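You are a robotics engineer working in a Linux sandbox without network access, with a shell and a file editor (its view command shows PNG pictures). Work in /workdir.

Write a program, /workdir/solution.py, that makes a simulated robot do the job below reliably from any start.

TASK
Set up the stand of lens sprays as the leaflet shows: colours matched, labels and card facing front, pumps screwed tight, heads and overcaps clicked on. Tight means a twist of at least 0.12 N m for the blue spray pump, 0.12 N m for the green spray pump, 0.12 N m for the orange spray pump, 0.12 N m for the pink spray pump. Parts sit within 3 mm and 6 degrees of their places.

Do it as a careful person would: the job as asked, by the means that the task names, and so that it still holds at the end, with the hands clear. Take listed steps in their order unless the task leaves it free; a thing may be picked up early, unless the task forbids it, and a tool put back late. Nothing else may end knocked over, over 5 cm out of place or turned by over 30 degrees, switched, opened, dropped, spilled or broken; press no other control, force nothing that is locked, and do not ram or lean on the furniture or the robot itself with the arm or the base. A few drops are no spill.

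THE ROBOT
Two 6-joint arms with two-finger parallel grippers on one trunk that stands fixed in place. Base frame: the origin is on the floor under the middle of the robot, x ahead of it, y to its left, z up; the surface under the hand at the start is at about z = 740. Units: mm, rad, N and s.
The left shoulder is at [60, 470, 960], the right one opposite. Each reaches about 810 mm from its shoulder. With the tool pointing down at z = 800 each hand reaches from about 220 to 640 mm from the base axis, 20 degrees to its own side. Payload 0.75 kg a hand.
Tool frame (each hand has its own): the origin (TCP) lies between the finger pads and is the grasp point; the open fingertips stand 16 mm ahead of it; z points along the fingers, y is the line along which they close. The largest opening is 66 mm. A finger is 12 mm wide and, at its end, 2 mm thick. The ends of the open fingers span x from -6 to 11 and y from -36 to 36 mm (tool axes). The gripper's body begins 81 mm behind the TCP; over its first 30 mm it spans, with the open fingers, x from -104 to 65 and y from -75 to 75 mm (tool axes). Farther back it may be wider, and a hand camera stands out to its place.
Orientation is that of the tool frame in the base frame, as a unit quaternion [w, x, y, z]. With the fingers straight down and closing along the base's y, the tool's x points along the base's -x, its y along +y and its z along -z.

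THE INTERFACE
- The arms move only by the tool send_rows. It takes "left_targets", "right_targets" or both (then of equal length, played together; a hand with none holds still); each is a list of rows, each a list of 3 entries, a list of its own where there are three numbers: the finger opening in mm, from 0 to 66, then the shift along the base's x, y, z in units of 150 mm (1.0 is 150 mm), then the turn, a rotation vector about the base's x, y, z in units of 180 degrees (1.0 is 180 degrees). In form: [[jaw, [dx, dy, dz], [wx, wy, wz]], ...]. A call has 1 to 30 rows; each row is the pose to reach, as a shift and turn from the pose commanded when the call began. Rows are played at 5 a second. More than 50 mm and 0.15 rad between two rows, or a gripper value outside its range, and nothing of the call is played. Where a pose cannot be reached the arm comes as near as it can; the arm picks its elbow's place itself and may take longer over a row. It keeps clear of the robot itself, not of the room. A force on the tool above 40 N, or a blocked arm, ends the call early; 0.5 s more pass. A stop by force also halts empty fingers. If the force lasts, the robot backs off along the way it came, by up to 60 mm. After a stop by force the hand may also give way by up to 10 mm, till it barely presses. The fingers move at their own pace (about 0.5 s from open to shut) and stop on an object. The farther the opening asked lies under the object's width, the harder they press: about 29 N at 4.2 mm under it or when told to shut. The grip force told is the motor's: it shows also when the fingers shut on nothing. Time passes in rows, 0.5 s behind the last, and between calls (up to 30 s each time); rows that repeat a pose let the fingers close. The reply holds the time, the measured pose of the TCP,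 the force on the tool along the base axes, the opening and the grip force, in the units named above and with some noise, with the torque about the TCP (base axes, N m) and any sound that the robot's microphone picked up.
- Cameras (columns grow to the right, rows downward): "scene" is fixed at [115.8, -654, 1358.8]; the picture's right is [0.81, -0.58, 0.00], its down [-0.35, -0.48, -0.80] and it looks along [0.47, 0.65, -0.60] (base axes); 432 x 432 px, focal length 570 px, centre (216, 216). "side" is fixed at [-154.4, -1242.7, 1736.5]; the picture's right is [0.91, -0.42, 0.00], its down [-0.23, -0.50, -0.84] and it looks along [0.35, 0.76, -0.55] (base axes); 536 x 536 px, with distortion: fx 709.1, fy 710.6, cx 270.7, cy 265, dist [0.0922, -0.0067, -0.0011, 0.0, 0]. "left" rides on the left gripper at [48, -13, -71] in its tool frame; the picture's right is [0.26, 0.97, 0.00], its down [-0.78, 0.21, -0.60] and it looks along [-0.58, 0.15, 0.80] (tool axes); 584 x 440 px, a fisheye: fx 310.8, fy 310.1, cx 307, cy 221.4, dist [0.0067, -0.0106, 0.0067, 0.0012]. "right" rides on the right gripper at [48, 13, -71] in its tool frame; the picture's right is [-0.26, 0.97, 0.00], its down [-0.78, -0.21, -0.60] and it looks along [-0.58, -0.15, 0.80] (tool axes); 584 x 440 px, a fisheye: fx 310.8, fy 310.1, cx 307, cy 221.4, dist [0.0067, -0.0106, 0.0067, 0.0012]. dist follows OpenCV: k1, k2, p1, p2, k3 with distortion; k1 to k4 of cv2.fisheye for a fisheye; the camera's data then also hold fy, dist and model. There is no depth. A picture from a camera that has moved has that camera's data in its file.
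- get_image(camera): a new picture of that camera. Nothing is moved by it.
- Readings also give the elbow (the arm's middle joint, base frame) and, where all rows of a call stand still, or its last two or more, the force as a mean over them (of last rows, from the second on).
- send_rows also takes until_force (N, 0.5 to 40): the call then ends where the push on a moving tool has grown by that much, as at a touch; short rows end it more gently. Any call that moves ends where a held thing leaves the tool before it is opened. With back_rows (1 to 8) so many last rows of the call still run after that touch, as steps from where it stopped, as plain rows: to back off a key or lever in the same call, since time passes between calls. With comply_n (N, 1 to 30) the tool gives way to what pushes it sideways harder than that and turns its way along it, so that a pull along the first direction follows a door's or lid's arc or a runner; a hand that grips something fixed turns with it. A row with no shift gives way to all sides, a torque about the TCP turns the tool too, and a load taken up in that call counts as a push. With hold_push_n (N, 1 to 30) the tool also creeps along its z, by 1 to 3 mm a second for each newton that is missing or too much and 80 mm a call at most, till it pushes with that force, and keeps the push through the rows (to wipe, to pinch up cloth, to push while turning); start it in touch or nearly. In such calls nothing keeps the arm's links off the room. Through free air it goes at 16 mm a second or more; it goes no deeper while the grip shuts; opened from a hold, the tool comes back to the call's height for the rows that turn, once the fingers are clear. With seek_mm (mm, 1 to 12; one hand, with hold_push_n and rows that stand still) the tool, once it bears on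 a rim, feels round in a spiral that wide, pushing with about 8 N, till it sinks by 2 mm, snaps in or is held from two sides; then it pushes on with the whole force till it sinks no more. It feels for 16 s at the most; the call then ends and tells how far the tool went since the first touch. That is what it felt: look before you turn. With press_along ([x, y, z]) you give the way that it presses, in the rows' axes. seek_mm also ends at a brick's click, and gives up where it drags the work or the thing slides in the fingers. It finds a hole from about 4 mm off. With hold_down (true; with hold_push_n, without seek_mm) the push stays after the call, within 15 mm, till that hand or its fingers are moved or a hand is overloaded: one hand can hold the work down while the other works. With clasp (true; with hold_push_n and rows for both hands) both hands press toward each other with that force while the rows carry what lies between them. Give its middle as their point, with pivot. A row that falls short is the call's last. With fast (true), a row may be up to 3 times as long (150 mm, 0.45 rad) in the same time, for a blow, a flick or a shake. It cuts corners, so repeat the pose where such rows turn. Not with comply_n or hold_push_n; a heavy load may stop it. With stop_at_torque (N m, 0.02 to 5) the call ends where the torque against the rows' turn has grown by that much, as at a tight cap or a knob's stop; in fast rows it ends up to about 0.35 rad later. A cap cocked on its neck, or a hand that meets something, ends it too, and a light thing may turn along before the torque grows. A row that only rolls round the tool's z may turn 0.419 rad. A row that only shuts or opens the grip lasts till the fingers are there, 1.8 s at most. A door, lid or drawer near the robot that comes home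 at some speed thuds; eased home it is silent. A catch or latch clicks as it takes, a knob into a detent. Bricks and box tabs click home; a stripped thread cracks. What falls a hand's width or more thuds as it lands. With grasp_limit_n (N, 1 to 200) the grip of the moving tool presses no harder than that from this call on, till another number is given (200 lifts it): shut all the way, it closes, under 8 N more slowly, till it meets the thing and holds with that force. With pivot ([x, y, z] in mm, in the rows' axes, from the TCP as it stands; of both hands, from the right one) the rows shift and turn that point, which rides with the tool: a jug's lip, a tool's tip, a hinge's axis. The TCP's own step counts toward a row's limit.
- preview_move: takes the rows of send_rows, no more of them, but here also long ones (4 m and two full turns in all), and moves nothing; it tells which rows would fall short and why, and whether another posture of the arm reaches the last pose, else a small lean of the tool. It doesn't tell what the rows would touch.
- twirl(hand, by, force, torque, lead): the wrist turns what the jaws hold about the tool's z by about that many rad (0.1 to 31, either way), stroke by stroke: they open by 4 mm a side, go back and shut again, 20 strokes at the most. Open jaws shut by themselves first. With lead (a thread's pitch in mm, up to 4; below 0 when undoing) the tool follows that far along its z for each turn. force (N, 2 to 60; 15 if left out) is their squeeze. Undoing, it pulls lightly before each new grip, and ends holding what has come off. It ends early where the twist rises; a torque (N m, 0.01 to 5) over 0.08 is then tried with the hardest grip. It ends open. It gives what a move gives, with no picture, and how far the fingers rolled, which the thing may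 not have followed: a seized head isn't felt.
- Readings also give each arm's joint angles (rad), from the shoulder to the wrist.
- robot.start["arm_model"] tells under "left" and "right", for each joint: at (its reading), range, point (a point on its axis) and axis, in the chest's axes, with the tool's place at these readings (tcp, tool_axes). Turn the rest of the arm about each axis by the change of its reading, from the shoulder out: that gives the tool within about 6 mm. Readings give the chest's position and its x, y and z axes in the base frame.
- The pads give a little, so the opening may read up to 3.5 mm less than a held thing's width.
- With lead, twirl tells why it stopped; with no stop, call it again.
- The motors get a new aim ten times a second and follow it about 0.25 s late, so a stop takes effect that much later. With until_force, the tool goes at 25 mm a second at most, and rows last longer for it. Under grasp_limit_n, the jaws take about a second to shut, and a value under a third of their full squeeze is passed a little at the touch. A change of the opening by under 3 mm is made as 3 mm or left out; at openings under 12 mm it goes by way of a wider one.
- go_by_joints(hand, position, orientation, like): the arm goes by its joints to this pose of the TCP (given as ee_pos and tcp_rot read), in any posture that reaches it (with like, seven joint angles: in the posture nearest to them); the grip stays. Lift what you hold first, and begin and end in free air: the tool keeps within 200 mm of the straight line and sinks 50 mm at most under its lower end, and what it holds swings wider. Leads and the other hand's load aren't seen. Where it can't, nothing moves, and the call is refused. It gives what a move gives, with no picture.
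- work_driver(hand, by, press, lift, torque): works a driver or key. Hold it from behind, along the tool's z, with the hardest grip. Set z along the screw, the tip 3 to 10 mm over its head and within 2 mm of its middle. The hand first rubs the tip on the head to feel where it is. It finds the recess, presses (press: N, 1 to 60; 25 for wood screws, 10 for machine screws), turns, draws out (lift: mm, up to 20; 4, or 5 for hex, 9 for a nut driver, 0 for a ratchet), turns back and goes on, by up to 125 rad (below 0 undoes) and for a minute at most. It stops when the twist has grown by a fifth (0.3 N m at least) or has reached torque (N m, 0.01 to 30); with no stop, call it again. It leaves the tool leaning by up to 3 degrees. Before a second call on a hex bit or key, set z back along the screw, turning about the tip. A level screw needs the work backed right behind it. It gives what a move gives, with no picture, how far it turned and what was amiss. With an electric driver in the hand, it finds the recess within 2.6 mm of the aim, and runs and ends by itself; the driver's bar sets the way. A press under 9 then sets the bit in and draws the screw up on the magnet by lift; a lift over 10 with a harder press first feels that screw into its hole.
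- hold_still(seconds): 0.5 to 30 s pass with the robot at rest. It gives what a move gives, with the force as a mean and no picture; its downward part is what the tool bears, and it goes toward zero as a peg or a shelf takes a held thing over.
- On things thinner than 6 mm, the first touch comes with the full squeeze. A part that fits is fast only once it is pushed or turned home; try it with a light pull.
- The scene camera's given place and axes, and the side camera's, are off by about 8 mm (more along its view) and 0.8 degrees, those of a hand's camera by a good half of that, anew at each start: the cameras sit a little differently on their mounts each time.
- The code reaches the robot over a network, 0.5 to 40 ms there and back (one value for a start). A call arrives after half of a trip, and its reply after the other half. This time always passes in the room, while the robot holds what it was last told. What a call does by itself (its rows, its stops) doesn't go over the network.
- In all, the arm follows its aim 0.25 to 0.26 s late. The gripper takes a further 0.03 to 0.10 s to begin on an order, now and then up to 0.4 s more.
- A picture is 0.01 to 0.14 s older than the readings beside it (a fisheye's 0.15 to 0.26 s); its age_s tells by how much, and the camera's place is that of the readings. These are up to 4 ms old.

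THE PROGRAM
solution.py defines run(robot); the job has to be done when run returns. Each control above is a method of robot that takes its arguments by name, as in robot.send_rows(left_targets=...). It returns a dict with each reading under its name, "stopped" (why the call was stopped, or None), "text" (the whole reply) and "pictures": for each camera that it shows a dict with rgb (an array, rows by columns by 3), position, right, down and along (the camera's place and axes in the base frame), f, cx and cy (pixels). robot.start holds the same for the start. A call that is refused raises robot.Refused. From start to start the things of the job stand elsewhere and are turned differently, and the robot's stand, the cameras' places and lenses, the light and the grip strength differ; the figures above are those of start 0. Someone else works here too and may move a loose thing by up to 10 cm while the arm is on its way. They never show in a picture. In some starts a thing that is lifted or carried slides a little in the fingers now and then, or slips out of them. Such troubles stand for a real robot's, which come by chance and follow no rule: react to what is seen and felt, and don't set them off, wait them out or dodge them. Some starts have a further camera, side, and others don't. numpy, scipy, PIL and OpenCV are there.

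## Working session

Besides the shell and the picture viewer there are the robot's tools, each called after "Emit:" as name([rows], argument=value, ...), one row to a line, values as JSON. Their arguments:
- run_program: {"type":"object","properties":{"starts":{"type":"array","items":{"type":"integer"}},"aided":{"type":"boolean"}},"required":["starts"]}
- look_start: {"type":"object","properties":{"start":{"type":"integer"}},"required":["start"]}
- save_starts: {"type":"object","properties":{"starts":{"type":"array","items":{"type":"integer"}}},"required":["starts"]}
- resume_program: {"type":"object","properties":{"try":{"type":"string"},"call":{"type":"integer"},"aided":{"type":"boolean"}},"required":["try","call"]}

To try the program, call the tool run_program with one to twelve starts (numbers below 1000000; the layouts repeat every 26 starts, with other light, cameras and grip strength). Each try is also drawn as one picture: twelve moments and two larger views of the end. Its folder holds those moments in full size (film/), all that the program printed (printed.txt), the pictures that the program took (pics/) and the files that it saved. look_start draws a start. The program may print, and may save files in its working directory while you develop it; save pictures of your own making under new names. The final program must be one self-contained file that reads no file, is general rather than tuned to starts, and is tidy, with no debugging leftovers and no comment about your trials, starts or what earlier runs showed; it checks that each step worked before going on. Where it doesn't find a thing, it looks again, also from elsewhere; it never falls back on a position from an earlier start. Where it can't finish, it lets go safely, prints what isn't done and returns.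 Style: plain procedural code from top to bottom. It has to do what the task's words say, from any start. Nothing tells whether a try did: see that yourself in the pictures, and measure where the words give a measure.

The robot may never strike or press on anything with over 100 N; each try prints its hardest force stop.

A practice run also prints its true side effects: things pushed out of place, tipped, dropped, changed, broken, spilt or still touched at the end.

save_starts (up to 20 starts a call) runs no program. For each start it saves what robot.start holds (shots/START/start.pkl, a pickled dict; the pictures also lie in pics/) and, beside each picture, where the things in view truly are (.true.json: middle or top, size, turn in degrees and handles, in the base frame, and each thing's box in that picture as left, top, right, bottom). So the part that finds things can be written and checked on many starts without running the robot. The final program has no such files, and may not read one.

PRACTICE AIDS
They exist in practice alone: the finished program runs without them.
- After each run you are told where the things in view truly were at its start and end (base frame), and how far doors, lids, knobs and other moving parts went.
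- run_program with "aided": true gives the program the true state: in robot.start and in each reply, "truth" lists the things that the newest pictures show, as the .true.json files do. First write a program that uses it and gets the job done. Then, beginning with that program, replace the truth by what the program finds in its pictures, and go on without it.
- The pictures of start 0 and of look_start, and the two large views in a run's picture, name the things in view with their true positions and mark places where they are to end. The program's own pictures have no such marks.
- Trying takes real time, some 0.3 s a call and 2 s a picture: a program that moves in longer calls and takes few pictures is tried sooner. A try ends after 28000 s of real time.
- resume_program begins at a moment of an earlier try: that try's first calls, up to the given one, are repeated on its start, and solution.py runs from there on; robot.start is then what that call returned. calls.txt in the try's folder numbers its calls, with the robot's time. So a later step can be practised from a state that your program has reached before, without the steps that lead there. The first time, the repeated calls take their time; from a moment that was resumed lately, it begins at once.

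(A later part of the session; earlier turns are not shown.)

```bash
cd /workdir && cp solution.py dev/solution_035.py && cp -r src src_035 && wc -l src/*.py solution.py && ls runs | tail -30 && cat runs/035_start214/printed.txt
```

```text
   139 src/a_arm.py
   226 src/b_move.py
   174 src/c_cam.py
   140 src/d_shape.py
   151 src/e_see.py
   153 src/f_plan.py
   155 src/g_grasp.py
   367 src/h_find.py
   462 src/i_ops.py
   402 src/j_job.py
    58 src/k_run.py
  2378 solution.py
  4805 total
033_start194
033_start195
033_start198
033_start202
033_start204
033_start207
034_start185
034_start194
034_start27
034_start30
034_start31
034_start34
034_start35
034_start39
034_start40
034_start43
034_start45
034_start48
035_start208
035_start210
035_start213
035_start214
035_start217
035_start218
035_start222
035_start223
035_start225
035_start226
035_start229
035_start231
blue head: the blue head is not where it was
The stand is set up.
```

```bash
cd /workdir && cat src/j_job.py
```

```text
# ---------------------------------------------------------------- the steps of the leaflet

TWIST, THREAD_LENGTH, THREAD_PITCH = 0.12, 6.0, 2.0
CARD_TILT, CARD_ENDS = 5.5 * DEG, np.array([[0, -110, 0], [0, 110, 0]])
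FACE_ON, EDGE_ON = (-1, 0.3, 0.6), (-0.4, 1, 0.3)


def seated(base, seat):
    """The pose at a seat on a base, facing the way that the stand faces."""
    return pose(apply(base["pose"], seat), the("stand")["pose"][:3, :3])


def misplacement(thing, seat, hand):
    """Looks how far a thing that was let go lies off its seat: the shift, and the turn about the upright."""
    views, back, base = [look(hand)], backed_off(tool_pose(hand), 1.2), thing["base"]
    if is_free(hand, back):
        slide(hand, back, jaw=max(STATE["jaw"][hand], 30), rest=1)
        views.append(look(hand))
    places = (seat, thing["seat"][:3, 3])
    for _ in range(2):
        trials = []
        for place in places:
            seat_on(thing, base, inverse(base["pose"]) @ seated(base, place))
            trials.append((fit_resting(thing, views, 1.5, 2.5) * (0.85 if trials else 1), inverse(base["pose"]) @ thing["pose"]))
        quality, found = max(trials, key=lambda trial: trial[0])
        seat_on(thing, base, found)
        if quality > SEEN[thing["kind"]]:
            break
        fit_resting(the("stand"), views, 10)
    else:
        raise Failed(f"the {name_of(thing)} is not seen in its place")
    if thing["kind"] == "bottle":
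        if mark_shown(thing, LABEL, views, thing["pose"]) < 0.5:
            orient(thing, views + view_of(middle_of(thing)[None], [thing], toward=FRONT + 0.6 * UP, away=200))
        seat_on(thing, base, inverse(base["pose"]) @ thing["pose"])
    miss = inverse(seated(base, seat)) @ thing["pose"]
    note("RESULT", name_of(thing), miss[:3, 3], rotvec(miss[:3, :3])[2] / DEG, np.array([trial[0] for trial in trials]))
    return miss[:3, 3], rotvec(miss[:3, :3])[2]


def stand_bottle(bottle):
    stand, seat = the("stand"), POCKETS[bottle["colour"]]
    pick_up(bottle, [seated(stand, seat)])
    insert(bottle, stand, seat, stand["pose"][:3, :3])
    shift, yaw = misplacement(bottle, seat, let_go(bottle, stand))
    if norm(shift) > 5 or abs(yaw) > 10 * DEG:
        raise Failed("it does not sit in its pocket with the label to the front")
    seat_on(bottle, stand, pose(seat))


def drop_in(pump, bottle):
    """Sets a pump loosely on a bottle's neck."""
    goals, loose = turned(seated(bottle, SEATS["pump"]), 15), SEATS["pump"] + THREAD_LENGTH * UP
    pump["turns"] = 0.0
    pick_up(pump, goals)
    insert(pump, bottle, SEATS["pump"], best_goal(pump, goals, 80)[:3, :3])
    if norm(misplacement(pump, loose, let_go(pump, bottle))[0]) > 5:
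        raise Failed("it does not sit on the neck")


def screwing_arc(pump, bottle):
    """The hand, and its grasps along the best stroke round a pump's collar."""
    best = (-np.inf, None, None)
    for hand in HANDS:
        for pitch in (35, 45, 55, 65):
            rots = aimed(np.arange(165, -166, -15) * DEG, pitch * DEG)
            grasps = pose(10.5 * UP - rots @ (PAD + (0, 0, 10)), rots)
            tools = moved(grasps, apply(bottle["pose"], SEATS["pump"]))
            cost = posture_cost(hand, moved(tools, THREAD_LENGTH * UP), "head")
            cost[clearance(hand, tools, 36, (pump,), alone=True) < 0] = np.inf
            for count in (9, 7, 5, 4):
                merits = 0.75 * count - np.lib.stride_tricks.sliding_window_view(cost, count).max(1)
                if merits.max() > best[0]:
                    best = (merits.max(), hand, grasps[merits.argmax():][:count])
    if best[1] is None:
        raise Failed("neither hand can turn it")
    return best[1:]


def stroke(hand, pump, grasps, force, free=None, limit=np.inf):
    """Turns the fingers round a pump, open or shut with a force, and goes back.

    Given the twists of a free stroke, it goes piece by piece, returns the twists read beyond
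    those, and ends where three in a row pass a limit.
    """
    middle, twists = pump["pose"][:3, 3], []
    path = solve_joints(hand, moved(grasps[1:], middle))
    if force:
        grip(hand, force)
    for piece in [path] if free is None else path[:, None]:
        drive(hand, piece, force=-2 * UP * bool(force), point=middle, pace=12, rest=1)
        twists += [0.0] * len(piece) if free is None else [STATE["reading"][hand + "_ft_torque"][2] - free[len(twists)]]
        if len(twists) > 2 and np.mean(twists[-3:]) > limit:
            break
    drive(hand, [joints(hand)])
    set_jaw(hand, 36)
    drive(hand, solve_joints(hand, moved(grasps[len(twists)::-1], middle + 2 * UP)), pace=25)
    learn_bias(hand)
    return twists


def screw_tight(pump, bottle):
    """Turns a pump down its thread stroke by stroke, till a firm grip meets well over the twist asked for."""
    hand, grasps = screwing_arc(pump, bottle)
    note("ARC", hand, len(grasps), np.arctan2(grasps[0, 1, 2], grasps[0, 0, 2]) / DEG, np.arcsin(-grasps[0, 2, 2]) / DEG)
    park(OTHER[hand])
    follow_thread(pump, bottle)
    close_in(hand, pump, inverse(pump["pose"]) @ moved(grasps[0], pump["pose"][:3, 3]), 36)
    follow_thread(pump, bottle)
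    free, force, tight, most = stroke(hand, pump, grasps, 0, np.zeros(len(grasps))), 14, False, pump["turns"] + 6
    while pump["turns"] < most and not tight:
        follow_thread(pump, bottle)
        if fit_resting(bottle, [look(hand)], 1.0, 0.4) < 0.12:
            raise Failed("it is not seen between the fingers")
        descend(hand, moved(grasps[0], pump["pose"][:3, 3]), PAD + (0, 0, 10), within=0.8)
        limit, near = TWIST if force == 14 else 1.5 * TWIST, (pump["turns"] + 0.6) * THREAD_PITCH > THREAD_LENGTH
        twists = stroke(hand, pump, grasps, force, free if near else None, limit)
        pump["turns"] += len(twists) / 24
        note("STROKE", pump["turns"], force, np.array(twists))
        tight = force > 14 and np.mean(twists[-3:]) > limit
        if np.mean(twists[-3:]) > TWIST or (pump["turns"] - 1) * THREAD_PITCH > THREAD_LENGTH:
            force = min(force + 6, 38 if (pump["turns"] - 0.2) * THREAD_PITCH > THREAD_LENGTH else 20)
    withdraw(hand, 36)
    if not tight:
        raise Failed("it does not get tight")
    misplacement(pump, SEATS["pump"], hand)
    seat_on(pump, bottle, pose(SEATS["pump"]))


def follow_thread(pump, bottle):
    seat_on(pump, bottle, pose(SEATS["pump"] + max(THREAD_LENGTH - pump["turns"] * THREAD_PITCH, 0) * UP))


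def bottle_for(part):
    """A part's bottle; after a mishap with the part it is looked at again."""
    bottle = the("bottle", part["colour"])
    if "home" in part and not part["sure"] and not is_still_there(bottle):
        raise Failed("its bottle is not seen in the stand")
    return bottle


def fit_pump(pump):
    bottle = bottle_for(pump)
    if pump.get("base") and not pump["sure"]:
        inspect(pump)
    if not pump.get("base"):
        drop_in(pump, bottle)
    mark("screw_" + pump["colour"])
    screw_tight(pump, bottle)


def press_top(thing, beyond):
    """Leans with shut fingertips on the top of a head or an overcap, a little beyond its middle; returns the hand."""
    rots = aimed(*lattice(np.arange(-180, 180, 15), [45, 55, 65]).T * DEG)
    top = apply(thing["pose"], 2 * SHAPES[thing["kind"]][0]["middle"])
    tools = pose(top - rots @ FINGERTIP + beyond * unit(rots[..., 2] * (1, 1, 0)), rots)
    costs = np.array([np.where(clearance(hand, tools, 30, (thing,), alone=True) > 3, posture_cost(hand, tools, "cap"), np.inf)
                      + norm(solve_joints(hand, tools) - joints(hand)) for hand in HANDS])
    if not np.isfinite(costs.min()):
        raise Failed("neither hand can press it")
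    number, k = np.unravel_index(costs.argmin(), costs.shape)
    hand = HANDS[number]
    note("TOP", hand, np.arctan2(rots[k, 1, 2], rots[k, 0, 2]) / DEG, np.arcsin(-rots[k, 2, 2]) / DEG)
    park(OTHER[hand])
    close_in(hand, thing, inverse(thing["pose"]) @ tools[k], 0)
    press(hand, 32)
    withdraw(hand, 0)
    return hand


def click_on(thing):
    """Sets a head or an overcap on its pump and presses it till it snaps home."""
    pump, seat = the("pump", bottle_for(thing)["colour"]), SEATS[thing["kind"]]
    if thing.get("base") and not thing["sure"] and not STATE["snaps"]:
        inspect(thing)
    if not STATE["snaps"] and (not thing.get("base") or thing["seat"][2, 3] > seat[2] + 13):
        pick_up(thing, turned(seated(pump, seat), 15))
        mark("held_" + name_of(thing).replace(" ", "_"))
        rot = best_goal(thing, turned(seated(pump, seat), 3), 45)[:3, :3]
        if thing["kind"] == "head" and norm(rot[:, 0] - the("stand")["pose"][:3, 0]) > 4 * DEG and not thing.get("retaken"):
            thing.update(ready=False, retaken=True)
            raise Failed("it cannot face the front as it is held")
        insert(thing, pump, seat, rot)
        if thing["kind"] == "head" and not STATE["snaps"]:
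            press(thing["hand"], 27)
        shift = misplacement(thing, seat, let_go(thing, pump))[0]
        if not STATE["snaps"] and (norm(shift[:2]) > 5 or shift[2] > 13):
            raise Failed("it does not sit on its pump")
    for beyond in (3, 4.5, 0.7) if thing["kind"] == "head" else (0.7, 3, -2):
        if not STATE["snaps"]:
            seat_on(thing, pump, pose(seat + np.clip(thing["seat"][2, 3] - seat[2], 1, 6) * UP))
            misplacement(thing, seat, press_top(thing, beyond))
    note("SNAPPED", STATE["snaps"])
    if not STATE["snaps"]:
        raise Failed("it does not click on")
    seat_on(thing, pump, pose(seat))


def hold_card(card, goal, hands):
    """Has one of some hands hold the card so that it reaches a goal; if need be, they pass it on."""
    between = pose((420, 0, MAT_TOP + 145), the("stand")["pose"][:3, :3])
    goal = between if goal is None else goal
    for takes in range(5):
        hand = card.get("hand")
        if hand in hands:
            tools = np.array([tool_for(card, goal, up) for up in (0, 40, 80)])
            stretched = solve_joints(hand, tools)[:, 2].min() < 0.5 and OTHER[hand] in hands and takes < 2
            if joint_room(hand, tools[:2]).min() > -0.06 and not stretched:
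                return
        if hand:
            park(OTHER[hand])
            travel(hand, tool_for(card, between), pace=20)
        elif not card["sure"]:
            find_card(card)
            card["sure"] = True
        plan = (plan_move(card, [moved(goal, 50 * UP)] + [between] * (not hand), hands=hands, makeshift=4)
                or plan_move(card, [goal], hands=hands) or plan_move(card, [between]))
        if plan is None:
            break
        note("PLAN card", STATE["dbg"])
        take(card, plan)
        mark("card_" + card["hand"])
    raise Failed("no way is found to move it")


def fit_over_groove(card, base, views, wide, high):
    """Measures the held card and the base under it in pictures from two sides."""
    base_quality, trials = fit_resting(base, views, wide, high), []
    for frame in (card["pose"], card["gripped"]):
        if not trials or trials[0][0] < 0.42:
            card["pose"] = frame
            trials.append((max(fit_held(card, views) for _ in range(3)), card["pose"]))
    quality, card["pose"] = max(trials, key=lambda trial: trial[0])
    if base_quality < 0.2 or quality < 0.28:
        raise Failed("it is not seen over the groove")
    card["gripped"] = card["pose"]


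def fit_corner(card, corner, view, slot=None):
    """Measures the held card in a picture; a corner's distance stays as it was, or is given by the slot that it is in."""
    known = apply(place_of(card), corner)
    sight = unit(known - view["eye"][:3, 3])
    if fit_held(card, [view]) < 0.2:
        raise Failed("it is not seen in the hand")
    way = sight * (1, 1, 0)
    if slot is not None and abs(sight @ slot[:3, 0]) > 0.25:
        known, way = apply(slot, corner), slot[:3, 0]
    shift = (known - apply(place_of(card), corner)) @ way / (sight @ way) * sight
    card["pose"] = moved(card["pose"], shift @ tool_pose(card["hand"])[:3, :3])


def corner_miss(card, goal, corner, inside=False):
    """Looks how far a corner of the held card, over a groove or inside it, is from its goal along the stand's axes."""
    fit_corner(card, corner, look(OTHER[card["hand"]]), goal if inside else None)
    miss = (apply(place_of(card), corner) - apply(goal, corner)) @ the("stand")["pose"][:3, :3]
    note("  corner", miss, rotvec(place_of(card)[:3, :3] @ goal[:3, :3].T) / DEG)
    return miss


def heights_in_slot(card, corner):
    """Looks where the slot is, and how high over its floor are the corner that is in it and the other one."""
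    view, stand = look(OTHER[card["hand"]]), the("stand")
    if fit_resting(stand, [view], 2.5, 0.5) < 0.2 and fit_resting(stand, [view], 8, 0.5) < 0.2:
        raise Failed("the stand has shifted")
    slot = stand["pose"] @ pose(SLOT)
    fit_corner(card, corner, view, slot)
    ends = apply(inverse(slot) @ place_of(card), [corner, -corner])
    note(" LEVEL", (ends[0] - corner).round(), round(ends[1, 2]))
    if ends[0, 2] > 19 or abs(ends[0, 1] - corner[1]) > 8:
        raise Failed("its corner is not at the end of the slot")
    return slot, ends[:, 2]


def swing_corner(card, corner, across, drop):
    """One small step by waist and shoulder alone, which takes a corner of the card across and down."""
    slopes = jacobian(card["hand"], joints(card["hand"]), apply(place_of(card), corner))[:3, :2]
    change = np.linalg.solve(np.array([the("stand")["pose"][:3, 0], -UP]) @ slopes, (across, drop))
    nudge(card["hand"], np.pad(change, (0, 4)), drop)


def watch_corner(card, base, place, corner, toward):
    """A list of one picture of a groove's end and the card over it."""
    points = apply(base["pose"] @ place, [corner + 20 * UP, 0.8 * corner + 100 * UP])
    return watch(OTHER[card["hand"]], points, [card, base], (), np.multiply(toward, (1, np.sign(corner[1]), 1)), 200)


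def find_groove(card, tilted, corner, depth, sweep):
    """Lowers a corner of the card onto a groove and sweeps it across; tells whether it drops in."""
    asides = list(sweep * np.array([0, 0, 1, 2, 1, 0, -1, -2]))
    for up in (21, 17, 13):
        slide(card["hand"], tool_for(card, tilted, depth + up), pace=4)
    for _ in range(22):
        across, _, height = corner_miss(card, tilted, corner) - depth * UP
        if height < -3:
            return abs(across) < 4.5
        asides = asides[int(height < 1):]
        if not asides:
            break
        astray = asides[0] - across
        drop = 1.5 if height < 1 else np.clip(height + (-3 if abs(astray) > 0.7 else 1), 0, 3)
        swing_corner(card, corner, np.clip(0.8 * astray, -3, 3), drop)
    return False


def sink_corner(card, tilted, corner, depth, lowest):
    """Lowers a corner that has dropped into a groove to a height; tells whether it is well inside."""
    note(" SINK")
    height = (apply(place_of(card), corner) - apply(tilted, corner))[2]
    for _ in range(7):
        swing_corner(card, corner, 0, np.clip(height - lowest, 1, 3.5))
        height = corner_miss(card, tilted, corner, True)[2]
        if height < lowest + 1.5:
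            break
    return height < depth - 6


def dip_corner(card, base, place, depth, lowest, hands):
    """Sinks the tilted card's far corner to a height in a groove, a little short of its end; returns that corner."""
    hold_card(card, base["pose"] @ place, hands)
    hand, far = card["hand"], SIDE[card["hand"]]
    corner = np.array([0, 110 * far, 0])
    slanted = place @ pose(corner - (0, 10 * far, 0), turn(0, -CARD_TILT * far)) @ pose(-corner)
    park(OTHER[hand])
    travel(hand, tool_for(card, base["pose"] @ slanted, depth + 25), pace=20)
    for sweep in (0.8, -1.0, 1.3):
        views = watch_corner(card, base, place, corner, FACE_ON) + watch_corner(card, base, place, corner, EDGE_ON)
        fit_over_groove(card, base, views, 4, 2.5)
        fit_resting(base, views[-1:], 0.7, 0.5)
        mark("card_over")
        tilted = base["pose"] @ slanted
        if find_groove(card, tilted, corner, depth, sweep) and sink_corner(card, tilted, corner, depth, lowest):
            return corner
        lift(hand, 20)
    raise Failed("its corner does not find the groove")


def leave_card(card, goal):
    """Lets the card go and looks how high its two ends rest over a goal."""
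    watcher = OTHER[let_go(card)]
    quality = fit_card(card, [look(watcher)], [card["pose"], goal])
    heights = apply(inverse(goal) @ card["pose"], CARD_ENDS)[:, 2]
    note("MISS card", quality, heights, rotvec(card["pose"][:3, :3]) / DEG)
    if quality < 0.2:
        raise Failed("it is not seen in the groove")
    return heights


def card_to_slot(card):
    """With one corner in the slot, the card is slid to that end, levelled and let down."""
    stand = the("stand")
    corner = dip_corner(card, stand, pose(SLOT), 20, 9, HANDS)
    hand = card["hand"]
    views = [look(OTHER[hand])] + watch_corner(card, stand, pose(SLOT), corner, FACE_ON)
    fit_over_groove(card, stand, views, 1.5, 1)
    slot, heights = stand["pose"] @ pose(SLOT), [8]
    note(" ENDS", apply(inverse(slot) @ place_of(card), corner) - corner, apply(inverse(slot) @ place_of(card), -corner)[2])
    for push in (3, 5, 7, 9):
        for tilt in (CARD_TILT, 0):
            place = pose(corner + push * unit(corner), turn(0, -tilt * SIDE[hand])) @ pose(-corner)
            drive(hand, line_to(hand, tool_for(card, slot @ place, np.clip(heights[0], 3, 8)), 2), pace=2)
            slot, heights = heights_in_slot(card, corner)
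        if heights[1] < 16:
            break
    else:
        raise Failed("its other corner does not find the slot")
    for height in (0, -3):
        aside = (place_of(card) - slot)[:3, 3] * (1, 1, 0)
        drive(hand, line_to(hand, tool_for(card, moved(slot, aside), height), 2), pace=2)
        slot, heights = heights_in_slot(card, corner)
        if heights.max() < 4:
            break
    if leave_card(card, slot).max() > 5:
        raise Failed("it does not sit down in the slot")


def card_to_holder(card):
    """The holder's groove is no longer than the card, so the card's left end is left resting on its rim."""
    place = pose(GROOVE, turn(1, -2 * DEG))
    dip_corner(card, the("holder"), place, 17, 3, ["left"])
    if leave_card(card, the("holder")["pose"] @ place).min() > 10:
        raise Failed("it does not sit down in the holder")


def is_behind_card(thing):
    x, y, _ = apply(inverse(the("holder")["pose"]), middle_of(thing)) - GROOVE
    return x > 0 and abs(y) < 170


def bring_forward(bottle):
    """The right hand holds the card out of the way while the left one sets a bottle down in the open."""
    hold_card(the("card"), None, ["right"])
    park("left")
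    park("right")
    inspect(bottle)
    plan = plan_move(bottle, way_stations(bottle))
    if plan is None:
        raise Failed("no way is found to take it from behind the card")
    note("PLAN", name_of(bottle), STATE["dbg"])
    take(bottle, plan)
    set_down(bottle, plan["goal"])
```

```bash
cd /workdir && cat src/i_ops.py
```

```text
# ---------------------------------------------------------------- taking and setting down

GRIP = {"bottle": 20, "pump": 20, "head": 200, "cap": 200, "card": 200}
TIPS = {"bottle": (0.35, 0.7, 1.05), "pump": (0.35, 0.7), "head": (0.3,), "cap": (0.35,), "card": (0.15, 0.3)}
# narrow places on a thing's way down: its height over the seat there, the height on the thing of the
# part that has to enter, the height to go on to, and how low and how near the middle it is once through
GATES = {"bottle": [(20, 0, -5, 5, 4)], "pump": [(62, -50, 15, 57, 7), (12, 0, -1, 9, 3.5)],
         "head": [(6.9, 0, -2, 5.6, 3.4)], "cap": [(22.2, 0, 8, 14, 5)]}


def fit_resting(thing, views, wide=4.0, high=1.5):
    """Measures where a thing rests; what it sits on is measured first, with all things on it at their seats."""
    if thing.get("base"):
        fit_resting(thing["base"], views, *((1.0, 0.7) if thing["base"].get("base") else (3.0, 2.0)))
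    elif thing["kind"] == "stand":
        thing["pose"] = moved(thing["pose"], 0.3 * (the("mat")["pose"] - thing["pose"])[2, 3] * UP)
        for rider in riders(thing):
            rider["pose"] = rider["base"]["pose"] @ rider["seat"]
    b = thing["pose"]
    lean, yaw = 0.02 * (thing["kind"] == "card"), (0.04 if thing["kind"] in HOLDS else 0.006) * wide * has_heading(thing)
    quality = fit(thing, views, [wide, wide, high, lean, lean, yaw], max(2 * wide, 3))
    note("rest fit", name_of(thing), quality, thing["pose"][:3, 3] - b[:3, 3], rotvec(thing["pose"][:3, :3] @ b[:3, :3].T)[2] / DEG)
    return quality


def has_slipped_out(thing):
    return opening(thing["hand"]) < thing["width"] - max(1.2, 0.2 * thing["width"])


def fit_held(thing, views):
    """Measures how a thing sits in the fingers, which it may have slid, rolled or tipped in."""
    if has_slipped_out(thing):
        raise Failed(f"the {name_of(thing)} has slipped out")
    begin, pad, is_card = thing["pose"], PAD + (0, 0, 8), thing["kind"] == "card"
    swivel = 0.07 * (thing["kind"] in ("head", "bottle") and thing["width"] < 20)
    near, far = ([1.5, 0.4, 1.5, 0.02, 0.05, 0.02], 4), ([4, 0.4, 4, 0.02, 0.2, 0.02], 10)
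    if is_card:
        near, far = ([1.5, 1.5, 1.5, 0.012, 0.015, 0.012], 4), ([8, 3, 8, 0.03, 0.08, 0.03], 22)
    rolled = [begin @ pose(rot=turn(2, side * angle)) for angle in (0.25, 0.5, 0.8) for side in (1, -1) if swivel]
    tipped = [begin @ pose(7 * UP)] + [pose(pad, turn(1, side * angle)) @ pose(-pad) @ begin for angle in TIPS[thing["kind"]] for side in (1, -1)]
    # where to start, how to search, by how much the result has to be better, and the quality that makes the trial needless
    starts = [(begin, far, 0.12, 0.5)] + [(frame, near, 0.12, 0.46) for frame in rolled]
    starts += [(frame, far, 0.12, 0.46) if is_card else (frame, far, 0.2, 0.3) for frame in tipped]
    trials = [(fit(thing, views, *near, swivel), 0.0, thing["pose"])]
    for frame, search, margin, enough in starts:
        if max(trial[0] - trial[1] for trial in trials) < enough:
            thing["pose"] = frame
            trials.append((fit(thing, views, *search, swivel), margin, thing["pose"]))
    quality, _, thing["pose"] = max(trials, key=lambda trial: trial[0] - trial[1])
    note("held fit", name_of(thing), np.array([trial[0] for trial in trials]), thing["pose"][:3, 3] - begin[:3, 3], rotvec(thing["pose"][:3, :3] @ begin[:3, :3].T) / DEG)
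    return quality


def grip(hand, force):
    play(hand, [], jaw=0, rest=7, grasp_limit_n=force)
    return opening(hand)


def is_free(hand, tool, jaw=None, margin=8.0):
    return joint_room(hand, tool) > 0 and clearance(hand, tool[None], jaw)[0] > margin


def close_in(hand, thing, grasp, jaw):
    """Brings the open fingers round a thing, and measures its place on the way."""
    begin, views, is_card = place_of(thing), [], thing["kind"] == "card"
    tool = begin @ grasp
    if is_card:
        stops = [moved(backed_off(tool, 2), -aside * begin[:3, 0]) for aside in (80, 40)] + [backed_off(tool, 1.2)]
    else:
        stops = [backed_off(tool, 2.5), backed_off(tool, 1.2)]
    for stop in [stop for stop in stops if is_free(hand, stop, jaw, 3)] or [backed_off(tool)]:
        travel(hand, moved(stop, (place_of(thing) - begin)[:3, 3]), jaw=jaw)
        views.append(look(hand))
        quality = (fit_held if thing.get("hand") else fit_resting)(thing, views if is_card else views[-1:])
        if quality < 0.18:
            raise Failed(f"the {name_of(thing)} is not where it was")
    slide(hand, moved(backed_off(place_of(thing) @ grasp, 0.3), 8 * UP), pace=12, rest=1)
    if not is_card and fit_resting(thing, [views[-1], look(hand)], 2) < 0.6 * quality:
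        raise Failed(f"the {name_of(thing)} is no longer where it was")
    slide(hand, moved(place_of(thing) @ grasp, 4 * UP), pace=6)
    descend(hand, place_of(thing) @ grasp, PAD + (0, 0, 10), within=0.8)


def take(thing, plan):
    """Grips a thing as planned; from the other hand, if that one holds it."""
    hand, kind, giver, askew = plan["hand"], thing["kind"], thing.get("hand"), plan["askew"]
    if not giver:
        park(OTHER[hand])
    close_in(hand, thing, plan["take"], plan["width"] + (32 if askew else 26 if kind == "card" else 12))
    in_hand, home = inverse(tool_pose(hand)) @ place_of(thing), place_of(thing)
    if askew and not is_upright(thing):
        lever = home[:3, 2] * np.clip(3 * (plan["spot"] - SHAPES[kind][0]["middle"])[2], -28, 28)
        drive(hand, line_to(hand, moved(tool_pose(hand), np.sin(askew) * np.cross(UP, turn(2, askew) @ lever)), 3), pace=3)
    width = grip(hand, 12 if askew and kind == "card" else GRIP[kind])
    note("width", width, STATE["reading"][hand + "_gripper_force"])
    if not max(plan["width"] - 4, 1) < width < plan["width"] + 2.5 + (45 if kind == "card" else 12) * abs(askew):
        raise Failed(f"the fingers did not close on the {name_of(thing)}")
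    thing.update(pose=in_hand, hand=hand, base=None, home=home, error=np.zeros(3), ready=False, width=min(width, plan["width"] - 1))
    centre_in_hand(thing, plan)
    if giver:
        withdraw(giver, 30)
    elif kind == "card":
        lift_card(thing, askew)
    else:
        lift(hand, LIFT[kind])
        fit_held(thing, [look(hand)])


def lift_card(card, askew):
    """Lifts the card out of its groove till it lies flat between the fingers; if it jams, it is let down again."""
    hand, begin = card["hand"], tool_pose(card["hand"])
    try:
        lift(hand, LIFT["card"], -5 * SIDE[hand] * bool(askew) * card["home"][:3, 1])
        while opening(hand) > 5 and (place_of(card) - card["home"])[2, 3] < 70:
            lift(hand, 20)
    except Failed:
        drive(hand, line_to(hand, begin, 3), pace=3)
        let_go(card)
        card.update(pose=card["home"], sure=False)
        raise
    if askew:
        grip(hand, GRIP["card"])
        note("width", opening(hand))
        fit_held(card, watch(OTHER[hand], apply(place_of(card), [60 * UP, 150 * UP]), [card], toward=FRONT + 0.5 * UP, away=270))


def centre_in_hand(thing, plan):
    """The closing fingers centre a thing between them and square it to their faces."""
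    nominal, now = inverse(plan["grasp"]), thing["pose"]
    contact = apply(plan["grasp"], PAD + (0, 0, 8))
    rot = turn(1, rotvec(now[:3, :3] @ nominal[:3, :3].T)[1]) @ nominal[:3, :3]
    thing["pose"] = thing["gripped"] = pose(apply(now, contact) * (1, 0, 1) + (0, PAD[1], 0) - rot @ contact, rot)


def withdraw(hand, jaw):
    """Opens the fingers and backs off as far as there is room."""
    set_jaw(hand, jaw)
    for tool in [backed_off(tool_pose(hand), share) for share in (1.3, 1, 0.6)] + [moved(tool_pose(hand), 25 * UP)]:
        if joint_room(hand, tool) > -0.05:
            return slide(hand, tool, pace=8, rest=1)


def make_room(hand):
    """Parks the other hand, if it is empty and can get away."""
    try:
        if not load_of(OTHER[hand]):
            park(OTHER[hand])
    except Failed as trouble:
        print(trouble)


def let_go(thing, base=None):
    hand = thing["hand"]
    if base:
        make_room(hand)
    drive(hand, [joints(hand)], pace=4)
    thing.update(pose=place_of(thing), hand=None)
    if base:
        seat_on(thing, base, inverse(base["pose"]) @ thing["pose"])
    withdraw(hand, thing["width"] + (22 if thing["kind"] == "card" else 12))
    return hand


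def tool_for(thing, goal, height=0.0):
    return moved(goal @ inverse(thing["pose"]), height * UP)


def best_goal(thing, goals, height=20.0):
    """Of several goals for a held thing, the one that its hand reaches best; a head faces as nearly to the front as it can."""
    hand, tools = thing["hand"], tool_for(thing, np.reshape(goals, (-1, 4, 4)))
    room = np.minimum(joint_room(hand, tools), joint_room(hand, moved(tools, height * UP)))
    gap = np.full(len(tools), -np.inf)
    if (room > -0.08).any():
        gap[room > -0.08] = clearance(hand, tools[room > -0.08], opening(hand) + 10, loaded=False, alone=True)
    if not (gap > -2).any():
        raise Failed(f"the {name_of(thing)} cannot be brought to its place as it is held")
    reach = solve_joints(hand, tools)[:, 2]
    astray = np.where((room > 0) & (gap > 0), norm(np.array(goals)[:, :3, 0] - the("stand")["pose"][:3, 0]), 2)
    merit = np.minimum(gap, 4) + 8 * np.minimum(room, 0.3) + 3 * np.minimum(reach, 1.2)
    return goals[np.argmax(merit - 40 * astray * (thing["kind"] == "head"))]


def set_down(thing, goal, depth=0.0):
    """Sets a held thing down on the mat, or into a hole of some depth."""
    hand = thing["hand"]
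    make_room(hand)
    travel(hand, tool_for(thing, goal, depth + 22))
    fit_held(thing, [look(hand)])
    slide(hand, tool_for(thing, goal, depth + 9), pace=6)
    descend(hand, tool_for(thing, goal), apply(thing["pose"], -depth * UP), depth or 4, -6, 3, 0.6 if depth else 2)
    let_go(thing)
    thing["pose"] = pose(thing["pose"][:3, 3], goal[:3, :3])
    if fit_resting(thing, [look(hand)], 3, 2) < 0.28:
        thing["sure"] = False


def line_up(thing, base, seat, rot, height):
    """Brings a held thing right over its seat on a base, as the hand's camera sees both."""
    hand = thing["hand"]
    above = tool_for(thing, pose(apply(base["pose"], seat), rot), height + 15)
    back = moved(above, 6 * UP - 28 * unit(above[:3, 2] * (1, 1, 0)))
    travel(hand, back if is_free(hand, back, margin=3) else moved(above, 10 * UP))
    views = [look(hand)]
    fit_held(thing, views)
    fit_resting(base, views, *((1, 1) if base.get("base") else (3, 2)))
    goal = best_goal(thing, [pose(apply(base["pose"], seat), rot)], height)
    slide(hand, tool_for(thing, goal, height + 15), pace=10, rest=1)
    return goal


def stand_by(thing, base, point, sinking):
    """Brings the free hand's camera to the side of a held thing; tells whether it sees a point from there."""
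    hand, watcher = thing["hand"], OTHER[thing["hand"]]
    tool = tool_pose(hand)
    across = tool[:3, 1] * np.sign(tool[:3, 1] @ (shoulder(watcher) - point))
    return not load_of(watcher) and watch(watcher, np.array([point, point + 10 * UP]), [thing, base],
                                          [{"eye": tool @ STATE["lens"][hand]["mount"]}], across + 0.5 * UP, 130, sinking) != []


def look_from_side(thing, base, seat, tip, sight):
    """Measures with the other hand's camera by how much the holding hand's camera errs, mostly along its line of sight."""
    side, poses = look(OTHER[thing["hand"]]), [(other, other["pose"]) for other in STATE["things"].values()]
    point, place, in_stand = apply(place_of(thing), tip), apply(base["pose"], seat), not base.get("base")
    base_quality = fit_resting(base, [side], *((5, 2.5) if in_stand else (1, 1)))
    common, held, trials = apply(base["pose"], seat) - place, thing["pose"], []
    for guess in [common + thing["error"]] + [0 * UP] * in_stand:
        thing["pose"] = moved(held, guess @ tool_pose(thing["hand"])[:3, :3])
        trials.append((fit(thing, [side], [2, 2, 2, 0.015, 0.015, 0.015], 6), apply(place_of(thing), tip) - point - common))
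    (quality, shift), other_sight = max(trials, key=lambda trial: trial[0]), unit(point - side["eye"][:3, 3])
    for other, frame in poses:
        other["pose"] = frame
    if min(quality, base_quality) > 0.28:
        own = (0.5 if in_stand else 0.05) * np.eye(3) + 16 * np.outer(sight, sight)
        thing["error"] = own @ np.linalg.solve(own + 0.5 * np.eye(3) + 16 * np.outer(other_sight, other_sight), shift)
    note("  side", min(quality, base_quality), shift, "angle", np.arccos(sight @ other_sight) / DEG, "error", thing["error"])
    if in_stand and norm(thing["error"]) > 3.5:
        put(base, moved(base["pose"], -thing["error"]))
        thing["error"] = np.zeros(3)


def seen_goal(thing, base, seat, rot, tip, watched):
    """A held thing's goal as the cameras show it; a bottle that it bears on may lean and then fits its model badly."""
    view = look(thing["hand"])
    bears = base.get("base") and (place_of(thing) - seated(base, seat))[2, 3] < GATES[thing["kind"]][-1][0] + 2
    if fit_held(thing, [view]) < 0.13:
        raise Failed(f"the {name_of(thing)} is not seen in the hand")
    if fit_resting(base, [view], *((1, 1) if base.get("base") else (2, 2))) < 0.13 and not bears and best_views(base, [view]):
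        raise Failed(f"the {name_of(base)} is not where it was")
    if watched:
        look_from_side(thing, base, seat, tip, unit(apply(place_of(thing), tip) - view["eye"][:3, 3]))
    return pose(apply(base["pose"], seat) - thing["error"], rot)


def press(hand, limit, rigid=np.inf):
    """Leans down with the fingertips by steps of a few newtons till a snap is heard, and eases off.

    It ends at a limit of force, or at a lower one on a thing that does not yield.
    """
    begin = apply(tool_pose(hand), FINGERTIP)
    for _ in range(16):
        force, gone = np.array(STATE["reading"][hand + "_wrist_force"]), apply(tool_pose(hand), FINGERTIP) - begin
        if STATE["snaps"] or force[2] > (limit if gone[2] < -0.8 else min(limit, rigid)) or norm(force) > 35 or norm(gone) > 12:
            break
        push = jacobian(hand, joints(hand), begin)[:3].T @ (-(3.5 if norm(force) < 27 else 1.8) * UP) / STIFFNESS
        play(hand, [STATE["aim"][hand] + push], pace=3, rest=2)
        note("   press", apply(tool_pose(hand), FINGERTIP) - begin, STATE["reading"][hand + "_mean force"])
    drive(hand, [joints(hand)], pace=6)
    return force[2]


def pass_gate(thing, base, seat, goal, gate, watched, aside):
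    """Centres a held thing just over a gate and lowers it; returns its goal and whether it got through."""
    hand, (entry, tip, lowest, passed, near) = thing["hand"], gate
    for _ in range(5):
        descend(hand, tool_for(thing, moved(goal, aside)), apply(thing["pose"], tip * UP), entry, entry + 3.5)
        goal = seen_goal(thing, base, seat, goal[:3, :3], tip * UP, watched)
        miss = miss_at(hand, tool_for(thing, moved(goal, aside)), apply(thing["pose"], tip * UP), entry)
        note("  MISS", name_of(thing), miss[:2], (place_of(thing) - goal)[2, 3], miss[3:] / DEG)
        over = (place_of(thing) - goal)[2, 3] - entry
        if norm(miss[3:]) > 3.5 * DEG or norm(miss[:2]) > (2.5 if -1.5 < over < 1 else 5):
            if not draw_out(thing, 9):
                return goal, True
            slide(hand, tool_for(thing, best_goal(thing, [goal], entry), entry + 12), pace=8)
        elif norm(miss[:2]) < 1.5 or over < -1:
            break
    for rubbed in (False, True):
        height = descend(hand, tool_for(thing, moved(goal, aside)), apply(thing["pose"], tip * UP), entry, lowest, min(entry / 3, 4))
        if STATE["snaps"]:
            return goal, True
        if height > lowest + 1 or thing["kind"] in ("head", "cap"):
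            goal = seen_goal(thing, base, seat, goal[:3, :3], tip * UP, watched)
        miss = (place_of(thing) - goal)[:3, 3]
        note("  DOWN", name_of(thing), miss, STATE["reading"][hand + "_wrist_force"])
        inside = miss[2] < passed and norm(miss[:2]) < (near if miss[2] < passed - 1.4 else near / 2)
        if inside and (thing["kind"] != "head" or takes_stem(thing, base, goal, watched)):
            return goal, True
        if not rubbed and not tip and miss[2] > entry - 5:
            if not rub(hand, tool_for(thing, goal), thing["pose"][:3, 3]) and thing["kind"] in ("bottle", "pump"):
                break
    return goal, False


def takes_stem(head, pump, goal, watched):
    """Presses a held head; tells whether it snaps on or is at least well down the stem."""
    press(head["hand"], 24, 14.5)
    if STATE["snaps"]:
        return True
    miss = (place_of(head) - seen_goal(head, pump, SEATS["head"], goal[:3, :3], 0 * UP, watched))[:3, 3]
    note("PRESSED", name_of(head), miss)
    return miss[2] < 3.6 and norm(miss[:2]) < 2


def insert(thing, base, seat, rot):
    """Lowers a held thing through its gates to a seat on a base; where it bears on a rim, it is lifted and tried anew."""
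    hand, gates = thing["hand"], GATES[thing["kind"]]
    goal = line_up(thing, base, seat, rot, gates[0][0])
    watched = stand_by(thing, base, goal[:3, 3] + gates[-1][0] * UP, gates[0][0] + 15)
    note("WATCHED", watched)
    goal = seen_goal(thing, base, seat, goal[:3, :3], gates[0][1] * UP, watched)
    ahead = unit(tool_pose(hand)[:3, 2] * (1, 1, 0))
    for gate in gates:
        for along, across in ((0, 0), (0, 0), (1, 0), (-1, 0), (0, 1), (0, -1)):
            goal, through = pass_gate(thing, base, seat, goal, gate, watched, along * ahead + across * np.cross(UP, ahead))
            if through or not draw_out(thing, gate[0] + 8 - (place_of(thing) - goal)[2, 3]):
                break
            slide(hand, tool_for(thing, goal, gate[0] + 11), pace=6)
        else:
            raise Failed(f"the {name_of(thing)} does not go into its place")


def pick_up(thing, goals):
    """Takes a thing in a grasp that suits one of its goals; where none does, it is set down on the way."""
    for stops in range(6):
        if thing.get("hand") and thing["ready"]:
            return
        if not thing["sure"]:
            inspect(thing)
        stations, fallen = way_stations(thing), thing["kind"] == "head" and not is_upright(thing)
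        if not thing["sure"]:
            plan = plan_move(thing, [frame for frame in stations if norm(rotvec(frame[:3, :3] @ thing["pose"][:3, :3].T)) > 1])
        elif fallen:
            plan, thing["sure"] = plan_move(thing, [frame for frame in stations if frame[2, 2] > 0.9], stations), False
        else:
            plan = plan_move(thing, goals, stations, makeshift=(6 if stops else 16) * (thing["kind"] == "head"))
        if plan is None:
            raise Failed(f"no way is found to move the {name_of(thing)}")
        note("PLAN", name_of(thing), STATE["dbg"])
        take(thing, plan)
        thing["ready"] = plan["last"] and thing["sure"]
        if not thing["ready"]:
            set_down(thing, plan["goal"])
    raise Failed(f"the {name_of(thing)} could not be taken the right way round")


# ---------------------------------------------------------------- mishaps

def base_under(load):
    """The bottle or the pump on which a held part belongs, if the part is right over it."""
    base = STATE["things"].get(("bottle" if load["kind"] == "pump" else "pump", load["colour"]))
    if load["kind"] in SEATS and base and (np.abs(place_of(load)[:3, 3] - apply(base["pose"], SEATS[load["kind"]])) < (20, 20, 26)).all():
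        return base
    return None


def has_come_along(load, before, after):
    """Whether the top of the bottle under a lifted part has kept its place in the picture rather than in the room."""
    middle = apply(the("bottle", load["colour"])["pose"], 66 * UP)
    sight = unit(middle - before["eye"][:3, 3])
    axes = np.array([unit(np.cross(sight, UP)), unit(UP - sight[2] * sight)])
    disc, leeway = lattice(range(-22, 23), range(-22, 23)), lattice(range(-4, 5), range(-2, 3)) @ axes
    points, others = middle + disc[norm(disc) <= 22] @ axes, [thing for thing in STATE["things"].values() if thing is not load]
    for view in (before, after):
        points = points[in_sight(view, points, others) & in_picture(view, project(view, points), 12)]
    if len(points) < 100:
        return True
    along, rest = ((pattern(after, points + shift + leeway[:, None]) @ pattern(before, points)).max()
                   for shift in ((after["eye"] - before["eye"])[:3, 3], 0))
    note("ALONG", np.array([along, rest]), len(points))
    return along > max((1 + rest) / 2, 0.75)


def draw_out(load, height):
    """Lifts a held thing and tells whether it came free; if its bottle comes along, both are let down again."""
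    if STATE["snaps"]:
        return False
    hand, begin = load["hand"], place_of(load)
    before = base_under(load) and look(hand)
    lift(hand, 12 if before else max(height, 6))
    risen = (place_of(load) - begin)[2, 3]
    if STATE["snaps"] or (before and has_come_along(load, before, look(hand))):
        drive(hand, line_to(hand, tool_for(load, begin), 3), pace=3)
        return False
    if height > risen + 5:
        lift(hand, height - risen)
    return True


def put_aside(load):
    """Sets a held thing down where it can be taken anew: a pump in its rack, anything else on the mat."""
    if load["kind"] == "pump" and load["home"][2, 2] > 0.9:
        return set_down(load, best_goal(load, turned(load["home"], 15), LIFT["pump"]), 50)
    rot = place_of(load)[:3, :3]
    try:
        goal = best_goal(load, [moved(station, up * UP) for station in way_stations(load) for up in (0, 4)])
    except Failed:
        goal = best_goal(load, [resting(load["kind"], spot + 10 * UP, turn(2, yaw * DEG) @ rot)
                                for spot in free_spots(load) for yaw in range(0, 360, 30)])
    set_down(load, goal)


def recover(keep):
    """Frees the hands after a mishap; the card stays held, and if asked, so does a part that is held right."""
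    for hand in sorted(HANDS, key=lambda hand: load_of(hand) is None):
        load = load_of(hand)
        if load and has_slipped_out(load):
            base = base_under(load)
            load.update(pose=place_of(load), hand=None, sure=False)
            set_jaw(hand, load["width"] + 12)
            if base:
                seat_on(load, base, pose(SEATS[load["kind"]] + 3 * UP))
            elif load["kind"] != "card":
                load["pose"] = moved(load["pose"], (MAT_TOP + 15 - middle_of(load)[2]) * UP)
                STATE["things"].pop((load["kind"], load["colour"]))
        elif load:
            points, base = apply(place_of(load), outer_points(load)), base_under(load)
            height = next((up for up in range(0, 100, 8) if gaps(points + up * UP, 0, (load,)).min() > 5), 0)
            if (height or base) and not draw_out(load, height + 6):
                let_go(load, base)
        if not load_of(hand) and clearance(hand, tool_pose(hand)[None], alone=True)[0] < 10:
            withdraw(hand, max(opening(hand) + 12, STATE["jaw"][hand]))
    for load in filter(None, map(load_of, HANDS)):
        if load["kind"] != "card" and not (keep and load["ready"]):
            put_aside(load)
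    check_stand()


def attempt(step, thing, tries=4):
    """Does a step on a thing, if need be several times; tells whether it worked."""
    STATE["snaps"], worked = thing.get("snaps", 0), False
    for left in range(tries)[::-1]:
        try:
            step(thing)
            worked = True
            break
        except Failed as trouble:
            print(f"{name_of(thing)}: {trouble}")
            note("TROUBLE", step.__name__, BASE[0] + len(TEXTS))
        for _ in range(3):
            try:
                recover(left % 2 == 1)
                break
            except Failed as trouble:
                print(f"while freeing the hands: {trouble}")
        else:
            raise Failed("the hands cannot be freed")
        if STATE["knocks"] > 4:
            raise Failed("the arms keep meeting something that is not seen")
        thing["sure"] = bool(thing.get("hand"))
    thing["snaps"], STATE["snaps"] = STATE["snaps"], 0
    return worked
```

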